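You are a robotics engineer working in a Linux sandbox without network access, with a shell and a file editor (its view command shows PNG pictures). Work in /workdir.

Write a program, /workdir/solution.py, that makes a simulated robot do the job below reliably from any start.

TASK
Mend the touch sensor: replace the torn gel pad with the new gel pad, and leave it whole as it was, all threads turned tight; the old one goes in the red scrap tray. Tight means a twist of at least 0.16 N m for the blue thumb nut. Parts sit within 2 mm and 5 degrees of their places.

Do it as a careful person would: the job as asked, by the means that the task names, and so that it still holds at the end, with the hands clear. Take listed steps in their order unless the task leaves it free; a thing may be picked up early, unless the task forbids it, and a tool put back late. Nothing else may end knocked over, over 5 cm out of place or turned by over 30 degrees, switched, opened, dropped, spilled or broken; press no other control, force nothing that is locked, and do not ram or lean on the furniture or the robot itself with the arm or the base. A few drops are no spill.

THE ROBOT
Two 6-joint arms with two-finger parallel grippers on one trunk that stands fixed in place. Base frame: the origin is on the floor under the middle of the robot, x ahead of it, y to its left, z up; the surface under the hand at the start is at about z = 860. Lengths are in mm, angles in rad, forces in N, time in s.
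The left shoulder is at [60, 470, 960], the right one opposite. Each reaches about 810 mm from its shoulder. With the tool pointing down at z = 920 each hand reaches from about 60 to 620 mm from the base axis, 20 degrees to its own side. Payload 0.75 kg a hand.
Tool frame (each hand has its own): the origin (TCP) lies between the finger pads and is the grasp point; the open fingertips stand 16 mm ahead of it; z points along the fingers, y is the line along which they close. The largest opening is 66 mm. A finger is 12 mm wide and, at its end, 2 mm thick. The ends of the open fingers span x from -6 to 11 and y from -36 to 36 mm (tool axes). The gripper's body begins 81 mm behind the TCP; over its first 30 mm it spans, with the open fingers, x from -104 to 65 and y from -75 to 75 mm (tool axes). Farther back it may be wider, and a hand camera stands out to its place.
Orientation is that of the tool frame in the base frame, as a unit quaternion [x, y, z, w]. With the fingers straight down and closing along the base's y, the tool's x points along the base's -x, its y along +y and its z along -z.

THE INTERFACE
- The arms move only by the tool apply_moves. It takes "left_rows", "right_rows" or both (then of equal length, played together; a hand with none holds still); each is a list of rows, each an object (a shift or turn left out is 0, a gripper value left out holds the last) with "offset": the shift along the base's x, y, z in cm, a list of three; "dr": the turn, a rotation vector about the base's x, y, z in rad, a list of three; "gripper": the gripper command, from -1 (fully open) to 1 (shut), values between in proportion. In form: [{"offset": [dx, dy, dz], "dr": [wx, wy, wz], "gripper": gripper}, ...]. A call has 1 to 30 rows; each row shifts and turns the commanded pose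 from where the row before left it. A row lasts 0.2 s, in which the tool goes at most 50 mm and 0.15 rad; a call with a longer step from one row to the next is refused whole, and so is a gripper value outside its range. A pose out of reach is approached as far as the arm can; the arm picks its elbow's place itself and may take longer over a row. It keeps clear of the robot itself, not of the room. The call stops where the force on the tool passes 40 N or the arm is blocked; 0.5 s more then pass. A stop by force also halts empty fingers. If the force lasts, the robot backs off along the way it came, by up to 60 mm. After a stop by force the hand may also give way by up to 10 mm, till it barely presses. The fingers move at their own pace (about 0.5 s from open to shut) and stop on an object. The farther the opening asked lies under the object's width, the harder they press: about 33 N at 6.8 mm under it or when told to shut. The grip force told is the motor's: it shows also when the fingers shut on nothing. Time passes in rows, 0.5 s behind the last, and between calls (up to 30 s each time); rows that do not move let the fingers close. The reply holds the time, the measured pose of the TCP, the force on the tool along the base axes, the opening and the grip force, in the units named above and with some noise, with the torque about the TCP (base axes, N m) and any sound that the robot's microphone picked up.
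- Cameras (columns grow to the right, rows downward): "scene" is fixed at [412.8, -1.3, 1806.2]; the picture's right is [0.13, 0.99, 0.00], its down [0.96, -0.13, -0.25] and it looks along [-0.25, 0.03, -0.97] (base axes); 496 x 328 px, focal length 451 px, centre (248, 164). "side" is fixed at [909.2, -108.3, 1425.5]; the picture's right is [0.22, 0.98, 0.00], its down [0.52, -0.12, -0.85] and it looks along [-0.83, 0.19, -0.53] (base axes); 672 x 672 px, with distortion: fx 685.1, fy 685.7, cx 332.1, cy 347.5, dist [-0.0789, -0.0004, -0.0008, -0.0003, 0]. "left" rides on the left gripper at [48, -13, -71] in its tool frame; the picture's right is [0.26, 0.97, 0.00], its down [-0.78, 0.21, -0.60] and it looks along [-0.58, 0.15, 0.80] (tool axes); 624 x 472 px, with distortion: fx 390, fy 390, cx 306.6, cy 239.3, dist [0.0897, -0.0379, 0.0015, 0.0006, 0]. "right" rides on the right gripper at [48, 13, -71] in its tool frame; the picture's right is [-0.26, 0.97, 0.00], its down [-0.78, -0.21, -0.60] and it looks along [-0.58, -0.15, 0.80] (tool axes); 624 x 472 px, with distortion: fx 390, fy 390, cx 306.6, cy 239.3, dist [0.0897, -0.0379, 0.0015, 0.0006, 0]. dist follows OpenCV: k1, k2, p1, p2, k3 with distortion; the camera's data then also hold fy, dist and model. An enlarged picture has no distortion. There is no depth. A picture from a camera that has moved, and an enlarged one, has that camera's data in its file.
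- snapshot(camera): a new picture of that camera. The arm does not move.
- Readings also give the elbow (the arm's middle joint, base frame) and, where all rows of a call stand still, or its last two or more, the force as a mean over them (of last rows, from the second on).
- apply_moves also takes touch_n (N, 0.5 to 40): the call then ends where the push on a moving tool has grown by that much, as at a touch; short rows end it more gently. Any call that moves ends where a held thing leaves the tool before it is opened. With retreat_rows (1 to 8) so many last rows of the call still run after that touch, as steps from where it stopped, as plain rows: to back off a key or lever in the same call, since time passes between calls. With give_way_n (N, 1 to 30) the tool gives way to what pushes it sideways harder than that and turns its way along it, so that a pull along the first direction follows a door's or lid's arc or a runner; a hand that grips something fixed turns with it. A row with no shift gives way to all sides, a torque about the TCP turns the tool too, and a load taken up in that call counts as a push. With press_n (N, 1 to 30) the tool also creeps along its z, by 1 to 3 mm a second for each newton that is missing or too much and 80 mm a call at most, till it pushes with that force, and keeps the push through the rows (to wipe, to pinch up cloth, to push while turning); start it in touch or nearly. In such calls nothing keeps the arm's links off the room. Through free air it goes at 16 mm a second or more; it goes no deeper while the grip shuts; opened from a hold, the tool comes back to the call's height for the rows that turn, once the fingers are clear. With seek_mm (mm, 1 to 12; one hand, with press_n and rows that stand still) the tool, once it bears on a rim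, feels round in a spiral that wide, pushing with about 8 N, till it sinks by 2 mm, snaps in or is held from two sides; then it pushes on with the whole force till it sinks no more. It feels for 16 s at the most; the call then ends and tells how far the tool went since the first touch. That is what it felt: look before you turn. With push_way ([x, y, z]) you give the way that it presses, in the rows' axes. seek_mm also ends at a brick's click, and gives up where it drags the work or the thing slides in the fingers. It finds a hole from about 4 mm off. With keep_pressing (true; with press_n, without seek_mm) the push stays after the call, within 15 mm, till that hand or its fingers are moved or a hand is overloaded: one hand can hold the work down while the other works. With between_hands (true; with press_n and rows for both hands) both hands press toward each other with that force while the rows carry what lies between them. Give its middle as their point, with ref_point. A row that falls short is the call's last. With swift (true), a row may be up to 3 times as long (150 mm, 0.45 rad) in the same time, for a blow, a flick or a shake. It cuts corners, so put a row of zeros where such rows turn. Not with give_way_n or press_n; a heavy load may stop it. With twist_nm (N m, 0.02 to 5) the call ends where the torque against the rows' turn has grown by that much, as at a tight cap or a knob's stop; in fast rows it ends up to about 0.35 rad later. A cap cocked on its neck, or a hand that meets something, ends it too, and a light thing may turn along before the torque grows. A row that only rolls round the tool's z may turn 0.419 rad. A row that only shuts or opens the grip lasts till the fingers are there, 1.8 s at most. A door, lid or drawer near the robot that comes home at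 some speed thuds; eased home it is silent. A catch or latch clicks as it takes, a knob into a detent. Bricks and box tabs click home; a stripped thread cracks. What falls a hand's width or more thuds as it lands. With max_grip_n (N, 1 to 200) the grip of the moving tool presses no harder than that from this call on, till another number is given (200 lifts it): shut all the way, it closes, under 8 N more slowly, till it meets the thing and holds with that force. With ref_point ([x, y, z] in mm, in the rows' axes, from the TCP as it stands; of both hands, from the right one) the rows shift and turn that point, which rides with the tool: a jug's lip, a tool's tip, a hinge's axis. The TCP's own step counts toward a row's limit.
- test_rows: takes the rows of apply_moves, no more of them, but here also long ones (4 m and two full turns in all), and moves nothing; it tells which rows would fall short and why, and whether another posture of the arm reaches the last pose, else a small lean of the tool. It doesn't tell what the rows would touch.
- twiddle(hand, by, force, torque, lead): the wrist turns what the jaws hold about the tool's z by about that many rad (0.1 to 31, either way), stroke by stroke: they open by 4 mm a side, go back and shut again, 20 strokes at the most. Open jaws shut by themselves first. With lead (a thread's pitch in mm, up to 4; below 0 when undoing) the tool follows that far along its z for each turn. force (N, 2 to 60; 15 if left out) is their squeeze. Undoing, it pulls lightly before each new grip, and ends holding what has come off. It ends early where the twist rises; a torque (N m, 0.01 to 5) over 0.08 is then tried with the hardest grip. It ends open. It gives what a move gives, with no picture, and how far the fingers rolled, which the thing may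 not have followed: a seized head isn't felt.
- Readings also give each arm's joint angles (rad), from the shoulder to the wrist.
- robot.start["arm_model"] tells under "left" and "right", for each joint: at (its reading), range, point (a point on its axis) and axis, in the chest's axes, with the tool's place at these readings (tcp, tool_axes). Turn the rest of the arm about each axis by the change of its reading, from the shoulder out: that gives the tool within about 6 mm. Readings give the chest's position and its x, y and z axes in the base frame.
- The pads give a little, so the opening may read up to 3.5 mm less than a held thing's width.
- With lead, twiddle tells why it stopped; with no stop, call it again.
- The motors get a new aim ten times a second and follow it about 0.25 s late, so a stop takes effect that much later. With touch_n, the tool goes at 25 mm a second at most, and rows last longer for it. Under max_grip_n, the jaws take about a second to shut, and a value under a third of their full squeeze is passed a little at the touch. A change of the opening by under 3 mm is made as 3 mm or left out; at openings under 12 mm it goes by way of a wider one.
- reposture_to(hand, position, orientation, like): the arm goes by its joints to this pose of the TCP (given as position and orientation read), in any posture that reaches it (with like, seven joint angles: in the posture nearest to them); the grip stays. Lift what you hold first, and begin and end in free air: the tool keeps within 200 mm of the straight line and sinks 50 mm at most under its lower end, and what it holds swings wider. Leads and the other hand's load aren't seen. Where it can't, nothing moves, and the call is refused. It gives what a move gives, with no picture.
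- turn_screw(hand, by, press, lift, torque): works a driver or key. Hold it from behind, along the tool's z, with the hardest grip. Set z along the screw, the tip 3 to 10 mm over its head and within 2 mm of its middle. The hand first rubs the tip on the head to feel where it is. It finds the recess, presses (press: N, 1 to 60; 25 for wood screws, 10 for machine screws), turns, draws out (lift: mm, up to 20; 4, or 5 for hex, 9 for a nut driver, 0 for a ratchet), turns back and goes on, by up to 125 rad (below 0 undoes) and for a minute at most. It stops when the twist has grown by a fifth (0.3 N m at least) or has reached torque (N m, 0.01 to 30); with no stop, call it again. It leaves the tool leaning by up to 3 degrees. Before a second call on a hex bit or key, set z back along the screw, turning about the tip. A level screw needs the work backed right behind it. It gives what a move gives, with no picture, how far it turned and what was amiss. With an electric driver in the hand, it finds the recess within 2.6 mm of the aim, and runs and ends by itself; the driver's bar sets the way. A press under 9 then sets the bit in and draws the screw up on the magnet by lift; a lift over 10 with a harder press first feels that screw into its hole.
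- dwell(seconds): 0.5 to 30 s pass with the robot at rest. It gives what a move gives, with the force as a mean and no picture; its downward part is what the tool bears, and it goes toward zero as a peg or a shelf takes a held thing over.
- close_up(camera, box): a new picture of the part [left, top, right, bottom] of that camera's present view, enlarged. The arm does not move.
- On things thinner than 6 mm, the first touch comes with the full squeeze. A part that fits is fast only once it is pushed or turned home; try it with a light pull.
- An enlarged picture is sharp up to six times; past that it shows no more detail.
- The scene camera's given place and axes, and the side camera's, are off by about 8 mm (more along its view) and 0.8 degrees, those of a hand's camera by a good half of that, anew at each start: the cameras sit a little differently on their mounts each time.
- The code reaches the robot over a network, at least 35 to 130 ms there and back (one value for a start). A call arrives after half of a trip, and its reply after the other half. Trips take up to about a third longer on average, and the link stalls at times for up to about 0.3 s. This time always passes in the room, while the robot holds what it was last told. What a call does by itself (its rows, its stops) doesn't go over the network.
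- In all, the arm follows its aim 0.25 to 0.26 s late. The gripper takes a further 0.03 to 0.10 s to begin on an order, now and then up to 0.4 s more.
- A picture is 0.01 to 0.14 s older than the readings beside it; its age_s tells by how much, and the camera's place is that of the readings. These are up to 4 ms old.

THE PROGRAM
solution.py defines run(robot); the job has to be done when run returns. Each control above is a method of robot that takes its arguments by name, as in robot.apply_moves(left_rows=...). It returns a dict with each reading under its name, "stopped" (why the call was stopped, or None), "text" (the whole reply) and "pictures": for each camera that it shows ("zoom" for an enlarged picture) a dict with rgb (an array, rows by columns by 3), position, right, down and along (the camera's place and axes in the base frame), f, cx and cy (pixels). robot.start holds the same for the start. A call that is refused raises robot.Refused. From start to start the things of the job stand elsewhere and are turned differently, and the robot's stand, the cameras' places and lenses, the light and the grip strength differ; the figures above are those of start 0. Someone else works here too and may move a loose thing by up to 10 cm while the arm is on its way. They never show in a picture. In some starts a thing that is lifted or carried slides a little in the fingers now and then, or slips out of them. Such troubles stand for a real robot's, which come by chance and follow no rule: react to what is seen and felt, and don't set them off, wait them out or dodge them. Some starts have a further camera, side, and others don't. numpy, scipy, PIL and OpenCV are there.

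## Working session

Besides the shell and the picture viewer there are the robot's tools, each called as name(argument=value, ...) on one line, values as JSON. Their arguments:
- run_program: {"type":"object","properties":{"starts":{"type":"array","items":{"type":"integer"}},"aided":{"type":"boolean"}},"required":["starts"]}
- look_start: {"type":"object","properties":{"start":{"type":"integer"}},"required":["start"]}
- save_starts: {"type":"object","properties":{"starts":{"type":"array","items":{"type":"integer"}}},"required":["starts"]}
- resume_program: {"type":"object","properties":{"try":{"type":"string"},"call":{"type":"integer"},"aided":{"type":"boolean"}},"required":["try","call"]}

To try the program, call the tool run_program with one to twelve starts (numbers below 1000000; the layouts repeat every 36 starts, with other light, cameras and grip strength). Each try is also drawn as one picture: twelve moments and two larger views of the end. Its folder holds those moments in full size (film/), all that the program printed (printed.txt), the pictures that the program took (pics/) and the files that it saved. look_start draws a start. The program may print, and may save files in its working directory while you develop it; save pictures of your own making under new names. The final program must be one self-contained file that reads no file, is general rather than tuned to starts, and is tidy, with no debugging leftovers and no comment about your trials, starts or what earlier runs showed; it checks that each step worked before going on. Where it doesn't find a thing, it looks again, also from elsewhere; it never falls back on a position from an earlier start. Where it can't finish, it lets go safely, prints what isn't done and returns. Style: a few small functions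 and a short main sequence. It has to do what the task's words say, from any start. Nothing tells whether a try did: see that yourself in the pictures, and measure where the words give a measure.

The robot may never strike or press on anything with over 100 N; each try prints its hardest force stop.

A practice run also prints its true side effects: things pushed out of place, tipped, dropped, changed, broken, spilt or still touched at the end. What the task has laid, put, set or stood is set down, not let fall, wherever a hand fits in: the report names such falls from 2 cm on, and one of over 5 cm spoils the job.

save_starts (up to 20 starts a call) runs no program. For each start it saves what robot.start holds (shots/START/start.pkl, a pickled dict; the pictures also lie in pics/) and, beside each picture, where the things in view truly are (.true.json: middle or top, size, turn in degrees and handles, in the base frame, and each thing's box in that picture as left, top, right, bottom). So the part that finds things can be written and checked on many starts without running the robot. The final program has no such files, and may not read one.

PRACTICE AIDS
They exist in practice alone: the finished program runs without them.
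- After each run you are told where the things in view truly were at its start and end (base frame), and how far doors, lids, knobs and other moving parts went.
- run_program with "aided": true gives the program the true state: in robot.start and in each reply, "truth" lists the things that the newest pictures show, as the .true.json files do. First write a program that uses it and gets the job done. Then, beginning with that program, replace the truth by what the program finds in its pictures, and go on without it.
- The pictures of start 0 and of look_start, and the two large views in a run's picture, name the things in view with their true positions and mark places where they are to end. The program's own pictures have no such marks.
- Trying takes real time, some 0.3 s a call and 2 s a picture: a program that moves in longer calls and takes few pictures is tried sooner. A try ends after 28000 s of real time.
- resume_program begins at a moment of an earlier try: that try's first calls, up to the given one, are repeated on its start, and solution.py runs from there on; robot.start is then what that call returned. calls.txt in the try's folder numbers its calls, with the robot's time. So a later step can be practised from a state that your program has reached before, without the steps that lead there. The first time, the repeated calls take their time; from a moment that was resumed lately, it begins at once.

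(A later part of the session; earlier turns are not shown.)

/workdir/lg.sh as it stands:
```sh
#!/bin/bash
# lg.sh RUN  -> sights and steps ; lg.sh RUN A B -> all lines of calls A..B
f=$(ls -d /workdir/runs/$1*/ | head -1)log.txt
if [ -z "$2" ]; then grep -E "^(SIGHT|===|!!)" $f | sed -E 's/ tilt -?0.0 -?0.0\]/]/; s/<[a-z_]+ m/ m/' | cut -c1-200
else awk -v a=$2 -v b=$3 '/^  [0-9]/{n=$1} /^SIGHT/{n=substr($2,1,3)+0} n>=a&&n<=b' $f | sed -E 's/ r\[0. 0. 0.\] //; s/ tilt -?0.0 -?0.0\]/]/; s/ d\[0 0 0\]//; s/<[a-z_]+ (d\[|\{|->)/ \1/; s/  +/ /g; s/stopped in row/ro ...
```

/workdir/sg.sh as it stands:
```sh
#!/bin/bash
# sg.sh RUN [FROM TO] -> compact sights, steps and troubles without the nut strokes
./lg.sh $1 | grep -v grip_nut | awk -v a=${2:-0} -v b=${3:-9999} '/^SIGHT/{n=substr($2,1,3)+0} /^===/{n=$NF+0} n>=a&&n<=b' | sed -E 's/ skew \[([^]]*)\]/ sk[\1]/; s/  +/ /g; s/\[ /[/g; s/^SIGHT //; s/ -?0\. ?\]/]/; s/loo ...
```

run_program(starts=[244,258,260,266,269,272,275,277,279,281,283,285])

```text
start 244: the program ran to its end; ended at 1031 s after 750 calls; force stops 0; side effects: none; picture: runs/039_start244/film.png
truly, at the start (base frame, mm): sensor body middle [296.0, -25.0, 900.0], turned -82.0 degrees; gel pad middle [333.0, 239.0, 873.0], turned -75.0 degrees; bezel middle [296.0, -25.0, 930.0], turned -82.0 degrees; blue thumb nut middle [290.0, 17.0, 940.0], turned -82.0 degrees; blue thumb nut middle [302.0, -68.0, 940.0], turned -82.0 degrees; torn gel pad middle [296.0, -25.0, 923.0], turned -82.0 degrees; red scrap tray top [338.0, -198.0, 864.0], turned 100.0 degrees; scrap tray middle [338.0, -198.0, 873.0], turned 100.0 degrees; kitchen scale tare button middle [507.0, -192.0, 879.0], slid to -0.0 (shut 0.0, open 2.0);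 rubber stamp middle [540.0, 50.0, 899.0], turned -82.0 degrees; ink pad middle [540.0, 190.0, 866.0], turned -94.0 degrees; kitchen scale middle [595.0, -140.0, 869.0], turned -92.0 degrees; notepad middle [600.0, -370.0, 864.0], turned -87.0 degrees; stapler arm middle [551.0, 380.0, 901.0], turned to -0.0 degrees (shut 0.0, open 9.0)
truly, at the end (base frame, mm): sensor body middle [285.0, -30.0, 900.0], turned -87.0 degrees; gel pad middle [285.0, -30.0, 923.0], turned -87.0 degrees; bezel middle [286.0, -31.0, 930.0], turned -87.0 degrees; blue thumb nut middle [283.0, 13.0, 940.0], turned -71.0 degrees; blue thumb nut middle [287.0, -73.0, 940.0], turned -55.0 degrees; torn gel pad middle [339.0, -197.0, 877.0], turned -134.0 degrees; red scrap tray top [338.0, -197.0, 864.0], turned 100.0 degrees; spray head middle [493.0, -736.0, 988.0], turned -90.0 degrees; scrap tray middle [338.0, -197.0, 873.0], turned 100.0 degrees; stapler arm middle [551.0, 380.0, 901.0], turned to -0.0 degrees (shut 0.0, open 9.0); spray bottle middle [493.0, -750.0, 959.0], turned -90.0 degrees; stapler middle [550.0, 380.0, 876.0], turned -15.0 degrees; notepad middle [600.0, -370.0, 864.0], turned -87.0 degrees; kitchen scale tare button middle [507.0, -192.0, 879.0], slid to -0.0 (shut 0.0, open 2.0)
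truly, parts that move: kitchen scale tare button slides from 0 (shut) to 2 (open) mm: -0 at the start, -0 to -0 on the way, -0 at the end; stapler arm turns from 0 (shut) to 9 (open) degrees: -0 at the start, -0 to -0 on the way, -0 at the end; spray trigger turns from 0 (shut) to 17 (open) degrees: -0 at the start, -0 to -0 on the way, -0 at the end; fourth drawer cabinet drawer slides from 0 (shut) to 395 (open) mm: 0 at the start, 0 to 0 on the way, 0 at the end
The sensor is mended.

start 258: the program ran to its end; ended at 1086 s after 816 calls; force stops 0; side effects: none; picture: runs/039_start258/film.png
truly, at the start (base frame, mm): sensor body middle [390.0, -42.0, 900.0], turned -67.0 degrees; gel pad middle [431.0, 174.0, 873.0], turned -23.0 degrees; bezel middle [390.0, -42.0, 930.0], turned -67.0 degrees; blue thumb nut middle [373.0, -3.0, 940.0], turned -67.0 degrees; blue thumb nut middle [406.0, -82.0, 940.0], turned -67.0 degrees; torn gel pad middle [390.0, -42.0, 923.0], turned -67.0 degrees; red scrap tray top [449.0, -205.0, 864.0], turned -67.0 degrees; scrap tray middle [449.0, -205.0, 873.0], turned -67.0 degrees; kitchen scale tare button middle [557.0, -192.0, 879.0], slid to -0.0 (shut 0.0, open 2.0); rubber stamp middle [590.0, 50.0, 899.0], turned -82.0 degrees; ink pad middle [590.0, 190.0, 866.0], turned -94.0 degrees; kitchen scale middle [645.0, -140.0, 869.0], turned -92.0 degrees
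truly, at the end (base frame, mm): sensor body middle [383.0, -45.0, 900.0], turned -72.0 degrees; gel pad middle [383.0, -44.0, 923.0], turned -72.0 degrees; bezel middle [383.0, -44.0, 930.0], turned -72.0 degrees; blue thumb nut middle [369.0, -4.0, 940.0], turned 43.0 degrees; blue thumb nut middle [396.0, -86.0, 940.0], turned -143.0 degrees; torn gel pad middle [444.0, -205.0, 877.0], turned -144.0 degrees; red scrap tray top [449.0, -205.0, 864.0], turned -67.0 degrees; stapler arm middle [601.0, 380.0, 901.0], turned to -0.0 degrees (shut 0.0, open 9.0); scrap tray middle [449.0, -205.0, 873.0], turned -67.0 degrees; spray bottle middle [543.0, -750.0, 959.0], turned -90.0 degrees
truly, parts that move: kitchen scale tare button slides from 0 (shut) to 2 (open) mm: -0 at the start, -0 to -0 on the way, -0 at the end; stapler arm turns from 0 (shut) to 9 (open) degrees: -0 at the start, -0 to -0 on the way, -0 at the end; top drawer cabinet drawer slides from 0 (shut) to 395 (open) mm: 0 at the start, 0 to 0 on the way, 0 at the end
Trouble: the right hand stopped in row 5 (right hand): the held thing left the tool; the commanded pose is now the measured one
The sensor is mended.

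start 260: the program ran to its end; ended at 1139 s after 864 calls; force stops 0; side effects: none; picture: runs/039_start260/film.png
truly, at the start (base frame, mm): sensor body middle [394.0, -60.0, 900.0], turned -60.0 degrees; gel pad middle [413.0, 140.0, 873.0], turned 1.0 degrees; bezel middle [394.0, -60.0, 930.0], turned -60.0 degrees; blue thumb nut middle [373.0, -22.0, 940.0], turned -60.0 degrees; blue thumb nut middle [416.0, -97.0, 940.0], turned -60.0 degrees; torn gel pad middle [394.0, -60.0, 923.0], turned -60.0 degrees; red scrap tray top [373.0, -229.0, 864.0], turned 13.0 degrees; scrap tray middle [373.0, -229.0, 873.0], turned 13.0 degrees; kitchen scale tare button middle [557.0, -292.0, 879.0], slid to -0.0 (shut 0.0, open 2.0); ink pad middle [590.0, 90.0, 866.0], turned -94.0 degrees; rubber stamp middle [590.0, -50.0, 899.0], turned -82.0 degrees; stapler arm middle [601.0, 280.0, 901.0], turned to -0.0 degrees (shut 0.0, open 9.0); kitchen scale middle [645.0, -240.0, 869.0], turned -92.0 degrees; stapler middle [600.0, 280.0, 876.0], turned -15.0 degrees
truly, at the end (base frame, mm): sensor body middle [383.0, -67.0, 900.0], turned -61.0 degrees; gel pad middle [383.0, -66.0, 923.0], turned -61.0 degrees; bezel middle [384.0, -66.0, 930.0], turned -61.0 degrees; blue thumb nut middle [362.0, -29.0, 940.0], turned -125.0 degrees; blue thumb nut middle [404.0, -104.0, 940.0], turned -149.0 degrees; torn gel pad middle [368.0, -233.0, 877.0], turned -145.0 degrees; red scrap tray top [373.0, -229.0, 864.0], turned 13.0 degrees; scrap tray middle [373.0, -229.0, 873.0], turned 13.0 degrees; kitchen scale tare button middle [557.0, -292.0, 879.0], slid to -0.0 (shut 0.0, open 2.0)
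truly, parts that move: kitchen scale tare button slides from 0 (shut) to 2 (open) mm: -0 at the start, -0 to -0 on the way, -0 at the end; stapler arm turns from 0 (shut) to 9 (open) degrees: -0 at the start, -0 to -0 on the way, -0 at the end; top drawer cabinet drawer slides from 0 (shut) to 395 (open) mm: 0 at the start, 0 to 0 on the way, 0 at the end
Trouble: the nut is not where it was
Trouble: the nut is not where it was
The sensor is mended.

start 266: the program ran to its end; ended at 1476 s after 1192 calls; force stops 0; side effects: none; picture: runs/039_start266/film.png
truly, at the start (base frame, mm): sensor body middle [408.0, -62.0, 900.0], turned -109.0 degrees; gel pad middle [437.0, 70.0, 873.0], turned -79.0 degrees; bezel middle [408.0, -62.0, 930.0], turned -109.0 degrees; blue thumb nut middle [422.0, -22.0, 940.0], turned -109.0 degrees; blue thumb nut middle [393.0, -103.0, 940.0], turned -109.0 degrees; torn gel pad middle [408.0, -62.0, 923.0], turned -109.0 degrees; red scrap tray top [431.0, -269.0, 864.0], turned -105.0 degrees; scrap tray middle [431.0, -269.0, 873.0], turned -105.0 degrees; kitchen scale tare button middle [607.0, -192.0, 879.0], slid to -0.0 (shut 0.0, open 2.0); rubber stamp middle [640.0, 50.0, 899.0], turned -82.0 degrees; kitchen scale middle [695.0, -140.0, 869.0], turned -92.0 degrees; notepad middle [700.0, -370.0, 864.0], turned -87.0 degrees; ink pad middle [640.0, 190.0, 866.0], turned -94.0 degrees
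truly, at the end (base frame, mm): sensor body middle [409.0, -72.0, 900.0], turned -107.0 degrees; gel pad middle [409.0, -73.0, 923.0], turned 73.0 degrees; bezel middle [409.0, -73.0, 930.0], turned -107.0 degrees; blue thumb nut middle [422.0, -31.0, 940.0], turned -36.0 degrees; blue thumb nut middle [396.0, -113.0, 940.0], turned -63.0 degrees; torn gel pad middle [429.0, -268.0, 877.0], turned -149.0 degrees; red scrap tray top [430.0, -268.0, 864.0], turned -105.0 degrees; scrap tray middle [430.0, -268.0, 873.0], turned -105.0 degrees
truly, parts that move: kitchen scale tare button slides from 0 (shut) to 2 (open) mm: -0 at the start, -0 to -0 on the way, -0 at the end; stapler arm turns from 0 (shut) to 9 (open) degrees: -0 at the start, -0 to -0 on the way, -0 at the end
Trouble: the nut does not stand on the table
Trouble: the nut does not stand on the table
The sensor is mended.

start 269: the program ran to its end; ended at 1103 s after 851 calls; force stops 0; side effects: none; picture: runs/039_start269/film.png
truly, at the start (base frame, mm): sensor body middle [385.0, 52.0, 900.0], turned -39.0 degrees; gel pad middle [414.0, 178.0, 873.0], turned -47.0 degrees; bezel middle [385.0, 52.0, 930.0], turned -39.0 degrees; blue thumb nut middle [351.0, 79.0, 940.0], turned -39.0 degrees; blue thumb nut middle [418.0, 25.0, 940.0], turned -39.0 degrees; torn gel pad middle [385.0, 52.0, 923.0], turned -39.0 degrees; red scrap tray top [384.0, -201.0, 864.0], turned -91.0 degrees; scrap tray middle [384.0, -201.0, 873.0], turned -91.0 degrees; kitchen scale tare button middle [507.0, -142.0, 879.0], slid to -0.0 (shut 0.0, open 2.0); rubber stamp middle [540.0, 100.0, 899.0], turned -82.0 degrees; ink pad middle [540.0, 240.0, 866.0], turned -94.0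 degrees; kitchen scale middle [595.0, -90.0, 869.0], turned -92.0 degrees
truly, at the end (base frame, mm): sensor body middle [369.0, 47.0, 900.0], turned -47.0 degrees; gel pad middle [370.0, 47.0, 923.0], turned -47.0 degrees; bezel middle [370.0, 47.0, 930.0], turned -47.0 degrees; blue thumb nut middle [340.0, 78.0, 940.0], turned -18.0 degrees; blue thumb nut middle [398.0, 15.0, 940.0], turned -96.0 degrees; torn gel pad middle [381.0, -200.0, 877.0], turned -137.0 degrees; red scrap tray top [384.0, -201.0, 864.0], turned -91.0 degrees; spray trigger middle [493.0, -662.0, 1060.0], turned to -0.0 degrees (shut 0.0, open 17.0); stapler arm middle [551.0, 430.0, 901.0], turned to -0.0 degrees (shut 0.0, open 9.0); spray bottle middle [493.0, -700.0, 959.0], turned -90.0 degrees; scrap tray middle [384.0, -201.0, 873.0], turned -91.0 degrees; stapler middle [550.0, 430.0, 876.0], turned -15.0 degrees; ink pad middle [540.0, 240.0, 866.0], turned -94.0 degrees
truly, parts that move: kitchen scale tare button slides from 0 (shut) to 2 (open) mm: -0 at the start, -0 to -0 on the way, -0 at the end; stapler arm turns from 0 (shut) to 9 (open) degrees: -0 at the start, -0 to -0 on the way, -0 at the end; top drawer cabinet drawer slides from 0 (shut) to 395 (open) mm: 0 at the start, 0 to 0 on the way, 0 at the end; spray trigger turns from 0 (shut) to 17 (open) degrees: -0 at the start, -0 to -0 on the way, -0 at the end
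The sensor is mended.

start 272: the program ran to its end; ended at 1140 s after 801 calls; force stops 0; side effects: ts bezel on the floor; picture: runs/039_start272/film.png
truly, at the start (base frame, mm): sensor body middle [464.0, 72.0, 900.0], turned -83.0 degrees; gel pad middle [451.0, 188.0, 873.0], turned -122.0 degrees; bezel middle [464.0, 72.0, 930.0], turned -83.0 degrees; blue thumb nut middle [459.0, 115.0, 940.0], turned -83.0 degrees; blue thumb nut middle [470.0, 30.0, 940.0], turned -83.0 degrees; torn gel pad middle [464.0, 72.0, 923.0], turned -83.0 degrees; red scrap tray top [436.0, -105.0, 864.0], turned -70.0 degrees; scrap tray middle [436.0, -105.0, 873.0], turned -70.0 degrees; kitchen scale tare button middle [607.0, -142.0, 879.0], slid to -0.0 (shut 0.0, open 2.0); rubber stamp middle [640.0, 100.0, 899.0], turned -82.0 degrees; ink pad middle [640.0, 240.0, 866.0], turned -94.0 degrees
truly, at the end (base frame, mm): sensor body middle [354.0, 97.0, 900.0], turned -80.0 degrees; gel pad middle [355.0, 97.0, 923.0], turned -80.0 degrees; bezel middle [276.0, 320.0, 4.0], turned 137.0 degrees; blue thumb nut middle [370.0, 259.0, 866.0], turned -98.0 degrees; blue thumb nut middle [413.0, 229.0, 866.0], turned -115.0 degrees; torn gel pad middle [434.0, -103.0, 877.0], turned 42.0 degrees; red scrap tray top [436.0, -105.0, 864.0], turned -70.0 degrees; spray head middle [593.0, -686.0, 988.0], turned -90.0 degrees; spray bottle middle [593.0, -700.0, 959.0], turned -90.0 degrees
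truly, parts that move: kitchen scale tare button slides from 0 (shut) to 2 (open) mm: -0 at the start, -0 to -0 on the way, -0 at the end; stapler arm turns from 0 (shut) to 9 (open) degrees: -0 at the start, -0 to -0 on the way, -0 at the end
Trouble: the left hand stopped in row 4 (left hand): the held thing left the tool; the commanded pose is now the measured one
Trouble: the bezel is not to be found
Trouble: the bezel is not to be found
Trouble: the bezel is not to be found
Trouble: the bezel is not to be found
Trouble: the bezel is not to be found
Trouble: the bezel is not to be found
Trouble: the bezel is not to be found
Trouble: the bezel is not to be found
Trouble: the bezel is not to be found
Trouble: the bezel is not to be found
Trouble: the bezel is not to be found
Trouble: the bezel is not to be found
Trouble: the bezel is not to be found
Not done: put the bezel on

start 275: the program ran to its end; ended at 1013 s after 805 calls; force stops 0; side effects: none; picture: runs/039_start275/film.png
truly, at the start (base frame, mm): sensor body middle [427.0, 83.0, 900.0], turned -146.0 degrees; gel pad middle [437.0, 331.0, 873.0], turned 84.0 degrees; bezel middle [427.0, 83.0, 930.0], turned -146.0 degrees; blue thumb nut middle [463.0, 107.0, 940.0], turned -146.0 degrees; blue thumb nut middle [392.0, 59.0, 940.0], turned -146.0 degrees; torn gel pad middle [427.0, 83.0, 923.0], turned -146.0 degrees; red scrap tray top [358.0, -139.0, 864.0], turned -88.0 degrees; scrap tray middle [358.0, -139.0, 873.0], turned -88.0 degrees; ink pad middle [590.0, 240.0, 866.0], turned -94.0 degrees; rubber stamp middle [590.0, 100.0, 899.0], turned -82.0 degrees; kitchen scale tare button middle [557.0, -142.0, 879.0], slid to -0.0 (shut 0.0, open 2.0);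 stapler arm middle [601.0, 430.0, 901.0], turned to -0.0 degrees (shut 0.0, open 9.0); stapler middle [600.0, 430.0, 876.0], turned -15.0 degrees; kitchen scale middle [645.0, -90.0, 869.0], turned -92.0 degrees; mug middle [750.0, 280.0, 907.0], turned 110.0 degrees
truly, at the end (base frame, mm): sensor body middle [418.0, 92.0, 900.0], turned -161.0 degrees; gel pad middle [418.0, 91.0, 923.0], turned 19.0 degrees; bezel middle [417.0, 91.0, 930.0], turned -161.0 degrees; blue thumb nut middle [459.0, 106.0, 940.0], turned -50.0 degrees; blue thumb nut middle [377.0, 78.0, 940.0], turned 132.0 degrees; torn gel pad middle [354.0, -136.0, 877.0], turned 45.0 degrees; red scrap tray top [358.0, -138.0, 864.0], turned -88.0 degrees; spray trigger middle [543.0, -662.0, 1060.0], turned to -0.0 degrees (shut 0.0, open 17.0); spray head middle [543.0, -686.0, 988.0], turned -90.0 degrees; stapler arm middle [601.0, 430.0, 901.0], turned to -0.0 degrees (shut 0.0, open 9.0); spray bottle middle [543.0, -700.0, 959.0], turned -90.0 degrees; scrap tray middle [358.0, -138.0, 873.0], turned -88.0 degrees; stapler middle [600.0, 430.0, 876.0], turned -15.0 degrees
truly, parts that move: kitchen scale tare button slides from 0 (shut) to 2 (open) mm: -0 at the start, -0 to -0 on the way, -0 at the end; stapler arm turns from 0 (shut) to 9 (open) degrees: -0 at the start, -0 to -0 on the way, -0 at the end; spray trigger turns from 0 (shut) to 17 (open) degrees: -0 at the start, -0 to -0 on the way, -0 at the end
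The sensor is mended.

start 277: the program ran to its end; ended at 1159 s after 847 calls; force stops 0; side effects: none; picture: runs/039_start277/film.png
truly, at the start (base frame, mm): sensor body middle [310.0, 14.0, 900.0], turned -48.0 degrees; gel pad middle [444.0, 122.0, 873.0], turned -138.0 degrees; bezel middle [310.0, 14.0, 930.0], turned -48.0 degrees; blue thumb nut middle [281.0, 46.0, 940.0], turned -48.0 degrees; blue thumb nut middle [338.0, -17.0, 940.0], turned -48.0 degrees; torn gel pad middle [310.0, 14.0, 923.0], turned -48.0 degrees; red scrap tray top [371.0, -202.0, 864.0], turned -94.0 degrees; scrap tray middle [371.0, -202.0, 873.0], turned -94.0 degrees; kitchen scale tare button middle [507.0, -142.0, 879.0], slid to -0.0 (shut 0.0, open 2.0); rubber stamp middle [540.0, 100.0, 899.0], turned -82.0 degrees; ink pad middle [540.0, 240.0, 866.0], turned -94.0 degrees; kitchen scale middle [595.0, -90.0, 869.0], turned -92.0 degrees
truly, at the end (base frame, mm): sensor body middle [312.0, 7.0, 900.0], turned -40.0 degrees; gel pad middle [312.0, 7.0, 923.0], turned -41.0 degrees; bezel middle [313.0, 7.0, 930.0], turned -41.0 degrees; blue thumb nut middle [279.0, 35.0, 940.0], turned -111.0 degrees; blue thumb nut middle [345.0, -21.0, 940.0], turned -133.0 degrees; torn gel pad middle [371.0, -196.0, 877.0], turned -144.0 degrees; red scrap tray top [371.0, -202.0, 864.0], turned -94.0 degrees; spray trigger middle [493.0, -662.0, 1060.0], turned to -0.0 degrees (shut 0.0, open 17.0); spray head middle [493.0, -686.0, 988.0], turned -90.0 degrees; spray bottle middle [493.0, -700.0, 959.0], turned -90.0 degrees; stapler arm middle [551.0, 430.0, 901.0], turned to -0.0 degrees (shut 0.0, open 9.0); scrap tray middle [371.0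, -202.0, 873.0], turned -94.0 degrees; stapler middle [550.0, 430.0, 876.0], turned -15.0 degrees
truly, parts that move: kitchen scale tare button slides from 0 (shut) to 2 (open) mm: -0 at the start, -0 to -0 on the way, -0 at the end; stapler arm turns from 0 (shut) to 9 (open) degrees: -0 at the start, -0 to -0 on the way, -0 at the end; spray trigger turns from 0 (shut) to 17 (open) degrees: -0 at the start, -0 to -0 on the way, -0 at the end; third drawer cabinet drawer slides from 0 (shut) to 395 (open) mm: 0 at the start, 0 to 0 on the way, 0 at the end; fourth drawer cabinet drawer slides from 0 (shut) to 395 (open) mm: 0 at the start, 0 to 0 on the way, 0 at the end
Trouble: the bezel is not where it was
Trouble: the bezel is not where it was
The sensor is mended.

start 279: the program ran to its end; ended at 1112 s after 868 calls; force stops 0; side effects: none; picture: runs/039_start279/film.png
truly, at the start (base frame, mm): sensor body middle [294.0, 16.0, 900.0], turned -92.0 degrees; gel pad middle [414.0, 5.0, 873.0], turned 108.0 degrees; bezel middle [294.0, 16.0, 930.0], turned -92.0 degrees; blue thumb nut middle [295.0, 59.0, 940.0], turned -92.0 degrees; blue thumb nut middle [292.0, -26.0, 940.0], turned -92.0 degrees; torn gel pad middle [294.0, 16.0, 923.0], turned -92.0 degrees; red scrap tray top [405.0, -147.0, 864.0], turned -92.0 degrees; scrap tray middle [405.0, -147.0, 873.0], turned -92.0 degrees; kitchen scale tare button middle [507.0, -142.0, 879.0], slid to -0.0 (shut 0.0, open 2.0); rubber stamp middle [540.0, 100.0, 899.0], turned -82.0 degrees; ink pad middle [540.0, 240.0, 866.0], turned -94.0 degrees; kitchen scale middle [595.0, -90.0, 869.0], turned -92.0 degrees
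truly, at the end (base frame, mm): sensor body middle [282.0, 19.0, 900.0], turned -86.0 degrees; gel pad middle [282.0, 19.0, 923.0], turned 94.0 degrees; bezel middle [282.0, 19.0, 930.0], turned -86.0 degrees; blue thumb nut middle [279.0, 62.0, 940.0], turned -58.0 degrees; blue thumb nut middle [285.0, -24.0, 940.0], turned -112.0 degrees; torn gel pad middle [409.0, -151.0, 877.0], turned 48.0 degrees; red scrap tray top [406.0, -147.0, 864.0], turned -92.0 degrees; spray head middle [493.0, -686.0, 988.0], turned -90.0 degrees; spray bottle middle [493.0, -700.0, 959.0], turned -90.0 degrees; scrap tray middle [406.0, -147.0, 873.0], turned -92.0 degrees; ink pad middle [540.0, 240.0, 866.0], turned -94.0 degrees
truly, parts that move: kitchen scale tare button slides from 0 (shut) to 2 (open) mm: -0 at the start, -0 to -0 on the way, -0 at the end; stapler arm turns from 0 (shut) to 9 (open) degrees: -0 at the start, -0 to -0 on the way, -0 at the end; print key slides from 0 (shut) to 2 (open) mm: -0 at the start, -0 to -0 on the way, -0 at the end
The sensor is mended.

start 281: the program ran to its end; ended at 998 s after 762 calls; force stops 0; side effects: none; picture: runs/039_start281/film.png
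truly, at the start (base frame, mm): sensor body middle [412.0, 154.0, 900.0], turned -65.0 degrees; gel pad middle [393.0, 275.0, 873.0], turned -168.0 degrees; bezel middle [412.0, 154.0, 930.0], turned -65.0 degrees; blue thumb nut middle [394.0, 193.0, 940.0], turned -65.0 degrees; blue thumb nut middle [430.0, 115.0, 940.0], turned -65.0 degrees; torn gel pad middle [412.0, 154.0, 923.0], turned -65.0 degrees; red scrap tray top [395.0, -16.0, 864.0], turned -85.0 degrees; spray head middle [543.0, -536.0, 988.0], turned -90.0 degrees; spray trigger middle [543.0, -512.0, 1060.0], turned to -0.0 degrees (shut 0.0, open 17.0); spray bottle middle [543.0, -550.0, 959.0], turned -90.0 degrees; rubber stamp middle [590.0, 250.0, 899.0], turned -82.0 degrees; ink pad middle [590.0, 390.0, 866.0], turned -94.0 degrees; stapler arm middle [601.0, 580.0, 901.0], turned to -0.0 degrees (shut 0.0, open 9.0); scrap tray middle [395.0, -16.0, 873.0], turned -85.0 degrees; stapler middle [600.0, 580.0, 876.0], turned -15.0 degrees; kitchen scale tare button middle [557.0, 8.0, 879.0], slid to -0.0 (shut 0.0, open 2.0)
truly, at the end (base frame, mm): sensor body middle [402.0, 159.0, 900.0], turned -60.0 degrees; gel pad middle [403.0, 159.0, 923.0], turned 120.0 degrees; bezel middle [404.0, 159.0, 930.0], turned -60.0 degrees; blue thumb nut middle [381.0, 196.0, 940.0], turned -53.0 degrees; blue thumb nut middle [424.0, 122.0, 940.0], turned -56.0 degrees; torn gel pad middle [387.0, -14.0, 877.0], turned -53.0 degrees; red scrap tray top [395.0, -16.0, 864.0], turned -85.0 degrees; spray trigger middle [543.0, -512.0, 1060.0], turned to -0.0 degrees (shut 0.0, open 17.0); spray head middle [543.0, -536.0, 988.0], turned -90.0 degrees; spray bottle middle [543.0, -550.0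, 959.0], turned -90.0 degrees; stapler arm middle [601.0, 580.0, 901.0], turned to -0.0 degrees (shut 0.0, open 9.0); ink pad middle [590.0, 390.0, 866.0], turned -94.0 degrees
truly, parts that move: spray trigger turns from 0 (shut) to 17 (open) degrees: -0 at the start, -0 to -0 on the way, -0 at the end; stapler arm turns from 0 (shut) to 9 (open) degrees: -0 at the start, -0 to -0 on the way, -0 at the end; kitchen scale tare button slides from 0 (shut) to 2 (open) mm: -0 at the start, -0 to -0 on the way, -0 at the end
The sensor is mended.

start 283: the program ran to its end; ended at 1088 s after 795 calls; force stops 0; side effects: none; picture: runs/039_start283/film.png
truly, at the start (base frame, mm): sensor body middle [305.0, 140.0, 900.0], turned -138.0 degrees; gel pad middle [445.0, 285.0, 873.0], turned 53.0 degrees; bezel middle [305.0, 140.0, 930.0], turned -138.0 degrees; blue thumb nut middle [337.0, 169.0, 940.0], turned -138.0 degrees; blue thumb nut middle [273.0, 112.0, 940.0], turned -138.0 degrees; torn gel pad middle [305.0, 140.0, 923.0], turned -138.0 degrees; red scrap tray top [349.0, -62.0, 864.0], turned -106.0 degrees; spray trigger middle [493.0, -562.0, 1060.0], turned to -0.0 degrees (shut 0.0, open 17.0); spray head middle [493.0, -586.0, 988.0], turned -90.0 degrees; rubber stamp middle [540.0, 200.0, 899.0], turned -82.0 degrees; ink pad middle [540.0, 340.0, 866.0], turned -94.0 degrees; spray bottle middle [493.0, -600.0, 959.0], turned -90.0 degrees; stapler arm middle [551.0, 530.0, 901.0], turned to -0.0 degrees (shut 0.0, open 9.0); stapler middle [550.0, 530.0, 876.0], turned -15.0 degrees; pen pot middle [695.0, 210.0, 909.0], turned -90.0 degrees; mug middle [700.0, 380.0, 907.0], turned 110.0 degrees
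truly, at the end (base frame, mm): sensor body middle [302.0, 147.0, 900.0], turned -135.0 degrees; gel pad middle [302.0, 146.0, 923.0], turned 44.0 degrees; bezel middle [303.0, 146.0, 930.0], turned -136.0 degrees; blue thumb nut middle [333.0, 177.0, 940.0], turned 156.0 degrees; blue thumb nut middle [271.0, 117.0, 940.0], turned 159.0 degrees; torn gel pad middle [343.0, -61.0, 877.0], turned -58.0 degrees; red scrap tray top [349.0, -62.0, 864.0], turned -106.0 degrees; spray trigger middle [493.0, -562.0, 1060.0], turned to -0.0 degrees (shut 0.0, open 17.0); spray head middle [493.0, -586.0, 988.0], turned -90.0 degrees; spray bottle middle [493.0, -600.0, 959.0], turned -90.0 degrees; stapler arm middle [551.0, 530.0, 901.0], turned to -0.0 degrees (shut 0.0, open 9.0); stapler middle [550.0, 530.0, 876.0], turned -15.0 degrees; ink pad middle [540.0, 340.0, 866.0], turned -94.0 degrees
truly, parts that move: spray trigger turns from 0 (shut) to 17 (open) degrees: -0 at the start, -0 to -0 on the way, -0 at the end; stapler arm turns from 0 (shut) to 9 (open) degrees: -0 at the start, -0 to -0 on the way, -0 at the end; kitchen scale tare button slides from 0 (shut) to 2 (open) mm: -0 at the start, -0 to -0 on the way, -0 at the end
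Trouble: the nut has slid in the fingers
The sensor is mended.

start 285: the program ran to its end; ended at 960 s after 744 calls; force stops 0; side effects: none; picture: runs/039_start285/film.png
truly, at the start (base frame, mm): sensor body middle [363.0, 176.0, 900.0], turned -84.0 degrees; gel pad middle [418.0, 357.0, 873.0], turned 94.0 degrees; bezel middle [363.0, 176.0, 930.0], turned -84.0 degrees; blue thumb nut middle [358.0, 219.0, 940.0], turned -84.0 degrees; blue thumb nut middle [368.0, 133.0, 940.0], turned -84.0 degrees; torn gel pad middle [363.0, 176.0, 923.0], turned -84.0 degrees; red scrap tray top [355.0, -39.0, 864.0], turned -92.0 degrees; spray head middle [543.0, -536.0, 988.0], turned -90.0 degrees; spray trigger middle [543.0, -512.0, 1060.0], turned to -0.0 degrees (shut 0.0, open 17.0); ink pad middle [590.0, 390.0, 866.0], turned -94.0 degrees; rubber stamp middle [590.0, 250.0, 899.0], turned -82.0 degrees; spray bottle middle [543.0, -550.0, 959.0], turned -90.0 degrees; stapler arm middle [601.0, 580.0, 901.0], turned to -0.0 degrees (shut 0.0, open 9.0); stapler middle [600.0, 580.0, 876.0], turned -15.0 degrees; mug middle [750.0, 430.0, 907.0], turned 110.0 degrees; pen pot middle [745.0, 260.0, 909.0], turned -90.0 degrees
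truly, at the end (base frame, mm): sensor body middle [360.0, 187.0, 900.0], turned -83.0 degrees; gel pad middle [360.0, 187.0, 923.0], turned 97.0 degrees; bezel middle [361.0, 186.0, 930.0], turned -84.0 degrees; blue thumb nut middle [355.0, 230.0, 940.0], turned -91.0 degrees; blue thumb nut middle [366.0, 144.0, 940.0], turned -131.0 degrees; torn gel pad middle [354.0, -34.0, 877.0], turned -61.0 degrees; red scrap tray top [355.0, -39.0, 864.0], turned -92.0 degrees; spray trigger middle [543.0, -512.0, 1060.0], turned to -0.0 degrees (shut 0.0, open 17.0); spray head middle [543.0, -536.0, 988.0], turned -90.0 degrees; spray bottle middle [543.0, -550.0, 959.0], turned -90.0 degrees; stapler arm middle [601.0, 580.0, 901.0], turned to -0.0 degrees (shut 0.0, open 9.0); ink pad middle [590.0, 390.0, 866.0], turned -94.0 degrees
truly, parts that move: spray trigger turns from 0 (shut) to 17 (open) degrees: -0 at the start, -0 to -0 on the way, -0 at the end; stapler arm turns from 0 (shut) to 9 (open) degrees: -0 at the start, -0 to -0 on the way, -0 at the end; kitchen scale tare button slides from 0 (shut) to 2 (open) mm: -0 at the start, -0 to -0 on the way, -0 at the end
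The sensor is mended.
```

```bash
cd /workdir && grep -E "^(===|!!)" runs/039_start272/log.txt | head -12 | cut -c1-160; n=$(grep -E "^=== STEP 6" runs/039_start272/log.txt | sed -E 's/.*call ([0-9]+).*/\1/'); ./lg.sh 039_start272 $n $((n+36)) 200
```

```text
=== STEP 0 find the things (call 0)
=== STEP 1 undo the first nut (call 15)
=== STEP 2 undo the second nut (call 148)
=== STEP 3 take the bezel off (call 267)
=== STEP 4 put the torn pad in the tray (call 296)
=== STEP 5 fit the new pad (call 361)
=== STEP 6 put the bezel on (call 399)
!! Trouble: the left hand stopped in row 4 (left hand): the held thing left the tool; the commanded pose is now the measured one
!! Trouble: the bezel is not to be found
!! Trouble: the bezel is not to be found
!! Trouble: the bezel is not to be found
!! Trouble: the bezel is not to be found
SIGHT 399_sensor check_seat<check_seat<fit m [0.74] [352.7 93.4 2.1 yaw 98.2] moved [ 0.8 -0. 0.3] skew [0.4 0.9 0. ]
SIGHT 399_seat new pad m 0.95 0.96 off [-0. -0.1 0.2] tilt [-0.3 0.4]
=== STEP 6 put the bezel on (call 399)
 400 t500 l jaws<reach_round -> p[354.2 93.9 92.6] z[-1.2 0.5] q1.06 f[-0.9 0.4 -1.7] tz0.01 w66.0 g0.1 
 401 t501 l move<rise d[ 0. 0. 38.4] r[1.5 1. 0.3] -> p[354.6 94.2 138.1] z[-1.5 1.1] q1.06 f[-3.8 5.4 -1.8] tz0.00 w66.0 g0.0 
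 402 t504 l move<travel d[ 79.4 183.7 -3.1] r[-0.9 -1.5 57. ] -> p[433.6 276.9 127. ] z[-1.1 0.2] q1.63 f[ 6.3 -3.2 0.6] tz0.01 w66.0 g0.1 
SIGHT 403_bezel look_over<reach_round<take m [0.98] [443.5 301.4 -1.4 yaw 156.4] moved [-0.6 0.7 -1.3] skew [0.4 0.9 0. ]
 404 t505 l jaws<reach_round -> p[433.3 277. 127.1] z[-1. 0.2] q1.63 f[ 5.2 -2.8 0.5] tz0.02 w56.8 g0.1 
 405 t507 l roll<travel d[0. 0. 0.] r[ 1. -1.3 -93.3] -> p[433.2 277.6 127.4] z[-1.1 0.3] q0.01 f[ 0.1 -0.3 -1.4] tz0.01 w56.8 g0.0 
 406 t508 l move<travel d[10.3 23.8 -2.4] r[-0.1 0. 3.6] -> p[445.1 301.4 127.5] z[-0.9 0.2] q0.00 f[ 4.6 -2.2 1.5] tz0.00 w56.8 g0.1 
 407 t509 l move<travel d[ -1.6 0. -106.8] -> p[441.9 301.1 32. ] z[ 0.4 -0.4] q0.00 f[-0.4 0.2 2.7] tz-0.01 w56.8 g0.0 
SIGHT 408_bezel reach_round<take<fetch m [0.98] [444.6 300.8 -0.1 yaw 156.0] moved [ 1.1 -0.6 1.3] skew [0.4 0.9 0. ]
 409 t510 l glide<reach_round d[ 1.9 -0.2 -14.8] -> p[442.5 300.7 17.4] z[ 0.4 -0.4] q0.00 f[0.8 0.4 2.1] tz-0.04 w56.8 g0.1 
 410 t511 l glide<reach_round d[ 1.5 0.1 -7.5] -> p[443.3 300.3 9.9] z[ 0.4 -0.4] q0.00 f[ 0.1 -0.8 2.1] tz-0.03 w56.8 g0.1 
 411 t512 l glide<reach_round d[ 0.9 0.3 -4. ] -> p[444.9 299.5 4.9] z[ 0.4 -0.4] q0.00 f[0.2 0.2 1.7] tz0.01 w56.8 g0.0 
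 412 t513 l glide<reach_round d[-0.2 0.9 -1. ] -> p[444.6 301.1 3.8] z[ 0.4 -0.4] q-0.00 f[-0.5 -0.3 0.8] tz0.01 w56.8 g0.0 
 413 t513 l reach_round<take d[0. 0. 2.] -> p[444.6 301.4 3.7] z[ 0.4 -0.4] q-0.00 f[-0.5 0. 1. ] tz-0.01 w56.8 g0.0 
 414 t515 l jaws<shut_on<reach_round{'max_grip_n': 200} -> p[444.7 301.6 3.6] z[ 0.4 -0.4] q-0.00 f[-0.1 -1.3 3.8] tz0.06 w43.2 g33.2 
 415 t517 l take<fetch d[ 0. 0. 35.] -> p[441.9 303.1 25.1] z[-1.2 0.3] q-0.01 f[ 1.4 -1. -4.5] tz-0.03 w43.2 g32.6 
 416 t519 l move<rise d[ 0. 0. 105.9] r[1. 1.9 0.1] -> p[446.8 301.5 130.8] z[-3.2 1.1] q-0.00 f[ 0.9 -0.2 -2.4] tz0.01 w43.2 g33.7 
 417 t520 l roll<travel d[0. 0. 0.] r[ 1.3 -0.2 61. ] -> p[447.1 301.2 134.6] z[-3.2 1.2] q1.06 f[-0.7 1. -3.7] tz0.03 w43.2 g33.1 
 418 t523 l move<travel d[-124.1 -176.7 0.4] r[ -1.4 -1.7 -29.3] -> p[320.7 126.5 140.7] z[-0.4 -0.1] q1.07 f[-3.2 2.3 -2. ] tz0.03 w43.2 g32.5 
SIGHT 419_sensor look_over<offer<fit m [0.91, 0.86] [351.5 92.7 2.4 yaw 98.1] moved [-1.3 -0.7 0.3] skew [0.3 1.2 0. ] grip [ 0.9 0.1 19.6] tilt [ 1.6 -0.1]
 420 t525 l roll<travel d[0. 0. 0.] r[ 0.3 -1.6 -93.3] -> p[321.7 126.2 141.9] z[-0.3 -0.2] q-0.25 f[ 0.2 -0.3 0.4] tz0.02 w0.0 g25.8 heard: thud, thud | row 4 the held thing left the tool; the comman
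!! Trouble: the left hand row 4 the held thing left the tool; the commanded pose is now the measured one
 422 t527 l jaws<open_up<recover{'max_grip_n': 200} -> p[321.7 126.2 142. ] z[-0.3 -0.2] q-0.25 f[ 0. 1.5 -1. ] tz0.01 w13.0 g0.2 
 423 t528 l open_up<recover d[ 0.5 -0.5 35. ] -> p[322.3 125.7 178.7] z[-0.1 -0.4] q-0.24 f[-2.2 4.4 -2.5] tz0.01 w13.0 g0.0 
 424 t530 l jaws<open_up -> p[322.3 125.5 178.9] z[-0.1 -0.4] q-0.24 f[-0.7 1.4 -0.8] tz0.00 w66.0 g0.1 
 426 t532 l move<travel d[ -0.6 25.7 -43.9] r[ -0.8 -1.1 -23.4] -> p[322.3 150.1 128.6] z[-0.4 -0.7] q-0.69 f[ 3.7 -5.3 1. ] tz0.01 w66.0 g0.0 
SIGHT 427_bezel look_over<hunt<recover m [0.43, 0.88, 0.38] [321.7 126.2 0.0 yaw 0.0] moved [0. 0. 0.] skew [0.3 1.2 0. ]
 428 t535 l roll<travel d[0. 0. 0.] r[ -1.8 3.5 184.1] -> p[319.7 151.6 134.8] z[-0.3 0.6] q2.52 f[-3. 3.8 -1.3] tz0.02 w66.0 g0.1 
 429 t536 l move<travel d[ 2. -50.4 0.2] r[ 0.1 0. -4.4] -> p[323.1 101.3 134.6] z[-0.2 0.9] q2.52 f[-1.8 5.5 -2. ] tz0.04 w66.0 g0.0 
SIGHT 430_bezel look_over<hunt<recover m [0.29, 0.85, 0.44] [321.7 126.2 0.0 yaw 0.0] moved [0. 0. 0.] skew [0.3 1.2 0. ]
 431 t539 l roll<travel d[0. 0. 0.] r[ 1.2 -2.8 -144.6] -> p[323.7 100. 125.5] z[0.2 0.2] q0.00 f[ 3.9 -5.4 1.2] tz0.01 w66.0 g0.1 
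 432 t543 l move<travel d[-63.8 370. 128.5] r[-0.1 0. 54.8] -> p[260.9 469.8 263.1] z[0.9 0.5] q0.01 f[ 0.9 -0.7 -3.2] tz0.01 w66.0 g0.1 
 434 t544 l roll<travel d[0. 0. 0.] r[ 1. -0.2 -49.7] -> p[260.3 470.7 263.9] z[ 0.9 -0.8] q-0.87 f[ 1.2 1.2 -0.4] tz-0.02 w66.0 g0.1 
 435 t548 l move<travel d[ 171.4 -319.5 -128.9] r[ 0. 0. -40.3] -> p[431.8 153.2 134.3] z[ 0.5 -1.5] q-0.86 f[-4.4 4.1 -2.5] tz0.03 w66.0 g0.1 
```

```bash
cd /workdir && grep -E "^(===|!!)" runs/039_start266/log.txt | head -22 | cut -c1-160; ./sg.sh 039_start266 | grep -E "_nut |^!!" | head -60 | cut -c1-170
```

```text
=== STEP 0 find the things (call 0)
=== STEP 1 undo the first nut (call 15)
=== STEP 2 undo the second nut (call 188)
!! Trouble: the nut does not stand on the table
!! Trouble: the nut does not stand on the table
=== STEP 3 take the bezel off (call 646)
=== STEP 4 put the torn pad in the tray (call 673)
=== STEP 5 fit the new pad (call 705)
=== STEP 6 put the bezel on (call 780)
=== STEP 7 screw the nuts on tight (call 822)
!! cpu 2.7 before offer<start_nut<screw_on
!! cpu 3.1 before offer<start_nut<screw_on
=== STEP 8 put the sensor back (call 1169)
!! The sensor is mended.
=== END (call 1191)
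159_nut set_down<park m [0.99] [428.6 -270.9 4.6 yaw -16.2] moved [-0.5 -0.7 -0.1] sk[-0.1 -0.2]
164_nut look<rr m [0.96] [429.1 -271.7 2.4 yaw -11.2] moved [0.5 -0.8 -2.2] sk[-0.1 -0.2]
169_nut rr<take m [0.98] [428.7 -270.4 4.6 yaw -7.9] moved [-0.4 1.3 2.1] sk[-0.1 -0.2]
188_nut set_down<park m [1.0] [371.8 -375.4 0.4 yaw 20.6] moved [2.2 0.2 -0.6] sk[-0.1 -0.2]
295_nut set_down<park m [1.0] [433.1 -268.6 4.7 yaw -16.9] moved [0.4 -0.2 0.1] sk[-0.5 -0.7]
300_nut look<rr m [0.96] [434.3 -269.2 1.7 yaw -17.8] moved [1.2 -0.6 -3. ] sk[-0.5 -0.7]
305_nut rr<take m [0.99] [432.9 -268.4 4.5 yaw -17.6] moved [-1.4 0.8 2.8] sk[-0.5 -0.7]
323_nut set_down<park m [0.99] [430.1 -271.7 4.8 yaw -16.0] moved [1. -1.4 0.6] sk[-0.5 -0.7]
328_nut look<rr m [0.95] [431.3 -272.4 1.9 yaw -16.1] moved [1.2 -0.7 -2.9] sk[-0.5 -0.7]
333_nut rr<take m [0.99] [429.7 -271.1 4.5 yaw -13.0] moved [-1.6 1.3 2.6] sk[-0.5 -0.7]
352_nut set_down<park m [0.99] [429.4 -270.5 4.6 yaw -14.0] moved [-0.3 -0.4 0.5] sk[-0.5 -0.7]
357_nut look<rr m [0.96] [430.6 -271.3 2.1 yaw -15.1] moved [1.2 -0.9 -2.5] sk[-0.5 -0.7]
362_nut rr<take m [0.99] [429.3 -270.1 4.6 yaw -18.1] moved [-1.3 1.2 2.5] sk[-0.5 -0.7]
381_nut set_down<park m [0.98] [428.7 -271.4 4.7 yaw -19.9] moved [-0.1 -0.1 0.6] sk[-0.5 -0.7]
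386_nut look<rr m [0.97] [429.9 -272.1 2.3 yaw -20.2] moved [1.2 -0.7 -2.3] sk[-0.5 -0.7]
391_nut rr<take m [0.98] [428.5 -271.0 4.4 yaw -23.5] moved [-1.4 1.2 2. ] sk[-0.5 -0.7]
410_nut set_down<park m [1.0] [429.1 -270.2 4.8 yaw -15.6] moved [-0.2 -0.2 0.5] sk[-0.5 -0.7]
415_nut look<rr m [0.96] [430.3 -271.0 2.9 yaw -10.8] moved [1.2 -0.8 -1.8] sk[-0.5 -0.7]
420_nut rr<take m [0.98] [428.7 -269.9 4.5 yaw -11.1] moved [-1.7 1.1 1.5] sk[-0.5 -0.7]
438_nut set_down<park m [0.99] [429.8 -271.6 4.6 yaw -17.4] moved [0.4 -0.5] sk[-0.5 -0.7 -0. ]
!! Trouble: the nut does not stand on the table
445_nut look<rr m [0.97] [431.4 -272.3 2.4 yaw -12.8] moved [1.6 -0.8 -2.2] sk[-0.5 -0.7]
450_nut rr<take m [0.98] [429.6 -271.0 4.5 yaw -12.5] moved [-1.8 1.3 2.1] sk[-0.5 -0.7]
468_nut set_down<park m [0.98] [429.1 -269.8 4.6 yaw -22.0] moved [0.6 -0.1 0.4] sk[-0.5 -0.7]
473_nut look<rr m [0.97] [430.8 -270.8 2.1 yaw -22.2] moved [1.6 -1. -2.5] sk[-0.5 -0.7]
478_nut rr<take m [0.98] [429.2 -269.5 4.2 yaw -25.6] moved [-1.6 1.4 2. ] sk[-0.5 -0.7]
497_nut set_down<park m [0.97] [429.9 -269.7 4.7 yaw -21.8] moved [-0.4 0.3 0.6] sk[-0.5 -0.7]
502_nut look<rr m [0.96] [431.1 -270.6 1.9 yaw -22.3] moved [1.3 -0.9 -2.7] sk[-0.5 -0.7]
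507_nut rr<take m [0.99] [429.9 -269.4 4.6 yaw -18.9] moved [-1.3 1.2 2.7] sk[-0.5 -0.7]
525_nut set_down<park m [0.98] [428.9 -271.0 4.6 yaw -19.7] moved [0.2 0.2] sk[-0.5 -0.7 -0. ]
530_nut look<rr m [0.96] [430.2 -271.9 2.0 yaw -20.4] moved [1.3 -0.8 -2.7] sk[-0.5 -0.7]
535_nut rr<take m [0.99] [429.0 -270.7 4.5 yaw -23.2] moved [-1.2 1.1 2.5] sk[-0.5 -0.7]
553_nut set_down<park m [0.99] [430.3 -271.2 4.9 yaw -21.0] moved [0.9 -0.1 0.6] sk[-0.5 -0.7]
558_nut look<rr m [0.97] [431.5 -272.0 2.6 yaw -16.7] moved [1.2 -0.9 -2.3] sk[-0.5 -0.7]
563_nut rr<take m [0.98] [430.0 -270.7 4.5 yaw -13.2] moved [-1.5 1.3 1.9] sk[-0.5 -0.7]
582_nut set_down<park m [0.99] [428.9 -269.6 4.8 yaw -18.5] moved [-0.4 0.6 0.3] sk[-0.5 -0.7]
587_nut look<rr m [0.95] [429.9 -270.6 2.1 yaw -18.9] moved [1. -1. -2.6] sk[-0.5 -0.7]
592_nut rr<take m [0.99] [428.7 -269.1 4.6 yaw -22.5] moved [-1.2 1.5 2.5] sk[-0.5 -0.7]
611_nut set_down<park m [1.0] [430.4 -268.8 4.6 yaw -16.0] moved [-0.4 0.9 0.3] sk[-0.5 -0.7]
!! Trouble: the nut does not stand on the table
618_nut look<rr m [0.97] [431.3 -269.6 2.1 yaw -21.3] moved [0.9 -0.8 -2.5] sk[-0.5 -0.7]
623_nut rr<take m [0.99] [430.0 -268.5 4.7 yaw -24.0] moved [-1.3 1.2 2.6] sk[-0.5 -0.7]
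646_nut set_down<park m [0.98] [429.5 -405.5 0.6 yaw 11.8] moved [0.4 -0.4 -0.1] sk[-0.5 -0.7]
827_nut look<rr m [0.96] [368.8 -373.5 -1.6 yaw 20.6] moved [-3. 1.9 -2. ] sk[1. 0.]
832_nut rr<take m [1.0] [371.4 -374.7 0.1 yaw 20.0] moved [2.6 -1.2 1.7] sk[1. 0.]
845_sensor offer<start_nut m [0.99, 0.7] [373.3 -121.5 -0.8 yaw 70.0] moved [-0.1 -0.5 -0.3] sk[-0.2 0.6] grip [-0.7 -0.3 21.2] tilt [-1.3 0.6]
857_sensor offer<start_nut m [0.97, 0.71] [373.9 -121.2 -0.7 yaw 69.9] moved [0.5 0.3] sk[-0.1 0.6 -0. ] grip [-0.6 -0.2 21.1] tilt [-1.4 0.4]
!! cpu 2.7 before offer<start_nut<screw_on
873_sensor look<start_nut m [0.95] [372.8 -121.1 0.4 yaw 69.6] moved [-1.1 0.2 1.1] sk[-0.6 -0.6]
877_nut look<rr m [0.95] [428.8 -406.9 -0.8 yaw 11.7] moved [-0.7 -1.4 -1.5] sk[-0.6 -0.6]
882_nut rr<take m [0.98] [429.5 -405.4 0.2 yaw 8.6] moved [0.8 1.5 1.1] sk[-0.6 -0.6]
896_sensor offer<start_nut m [0.97, 0.86] [370.4 -120.1 -0.3 yaw 70.0] moved [-4.7 1.2 -1. ] sk[-0.1 -0.6] grip [-1.2 0.1 19.6] tilt [2. 0.3]
902_sensor offer<start_nut m [0.96, 0.85] [370.3 -120.5 -0.4 yaw 70.0] moved [-0.1 -0.5 -0.1] sk[-0.2 -0.6] grip [-1.2 0.1 19.7] tilt [1.9 -0. ]
!! cpu 3.1 before offer<start_nut<screw_on
916_sensor look<start_nut m [0.79] [369.7 -122.8 -0.1 yaw 71.5] moved [-0.6 -2.3 0.4] sk[-0.6 -0.7]
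!! The sensor is mended.
```

```bash
cd /workdir && ./sg.sh 039_start277 | grep -E -B3 -A4 "^!! Trouble" | cut -c1-200; echo; ./sg.sh 039_start260 | grep -E -B3 -A4 "^!! Trouble" | cut -c1-200;  echo; ./sg.sh 039_start258 | grep -E -B2 -A4 "^!! Trouble" | cut -c1-200
```

```text
=== STEP 6 put the bezel on (call 405)
409_bezel look<rr m [1.0] [316.4 -313.1 -0.8 yaw 31.1] moved [6.1 2.1 -0.2] sk[3. 0.5]
414_bezel rr<take m [0.06] [316.4 -313.1 -0.8 yaw 31.1] moved [0. 0.] sk[3. 0.5 -0. ]
!! Trouble: the bezel is not where it was
424_bezel look<rr m [0.09, 0.94] [316.4 -313.1 -0.8 yaw 31.1] moved [0. 0.] sk[3. 0.5 -0. ]
!! Trouble: the bezel is not where it was
428_bezel look<hunt m [0.09, 0.95] [316.4 -313.1 -0.8 yaw 31.1] moved [0. 0.] sk[3. 0.5 -0. ]
431_bezel look<hunt m [0.08, 1.0, 1.0, 0.0] [349.6 -406.5 -0.7 yaw 18.6] moved [33.2 -93.4 0.1] sk[3. 0.5]
!! cpu 3.9 before roll<travel<look
434_bezel look<hunt m [0.99, 0.99, 0.99, 1.0] [334.3 -415.0 -0.3 yaw 19.1] moved [-15.3 -8.5 0.4] sk[3. 0.5]

493_seat nut m 0.98 0.98 off [-0.1 -0.2 -0.6] tilt [-0. 0.8]
497_nut look<rr m [0.92] [326.8 -345.0 -2.8 yaw 24.0] moved [0.2 1.2 -1.7] sk[1.4 -1.2]
502_nut rr<take m [0.0] [326.8 -345.0 -2.8 yaw 24.0] moved [0. 0.] sk[1.4 -1.2 -0. ]
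!! Trouble: the nut is not where it was
512_nut look<rr m [0.0, 0.85] [326.8 -345.0 -2.8 yaw 24.0] moved [0. 0.] sk[1.4 -1.2 -0. ]
!! Trouble: the nut is not where it was
517_sensor look<recover m [0.81] [371.7 -87.5 0.2 yaw 122.2] moved [0.3 -0.2] sk[1.2 -1.3 -0. ]
520_nut look<hunt m [0.0, 0.86] [326.8 -345.0 -2.8 yaw 24.0] moved [0. 0.] sk[1.2 -1.3 -0. ]
523_nut look<hunt m [0.0, 0.95, 0.44, 0.48, 0.53, 0.71, 0.7, 0.0] [293.5 -421.1 -3.3 yaw -48.7] moved [-33.3 -76.1 -0.5] sk[1.2 -1.3]
!! cpu 5.7 before roll<travel<look

267_sensor look<rr m [0.94] [360.1 -84.7 1.8 yaw 112.4] moved [0.9 -0.6 0.5] sk[-2.3 -0.2]
272_sensor rr<take m [0.95] [360.4 -83.9 1.7 yaw 112.2] moved [0.3 0.8 -0.1] sk[-1.7 0.2]
!! Trouble: the right hand stopped in row 5 (right hand): the held thing left the tool; the commanded pose is now the measured one
292_bezel look<hunt m [0.24, 0.98, 0.97, 0.91] [340.2 -330.6 -0.2 yaw 27.6] moved [1.5 -0.2 -0.2] sk[-1.7 0.2]
=== STEP 4 put the torn pad in the tray (call 292)
!! cpu 4.1 before jaws<rr<take
296_sensor look<rr m [0.9] [359.5 -85.6 1.5 yaw 112.4] moved [-0.9 -1.7 -0.2] sk[-2.3 0.2]
```

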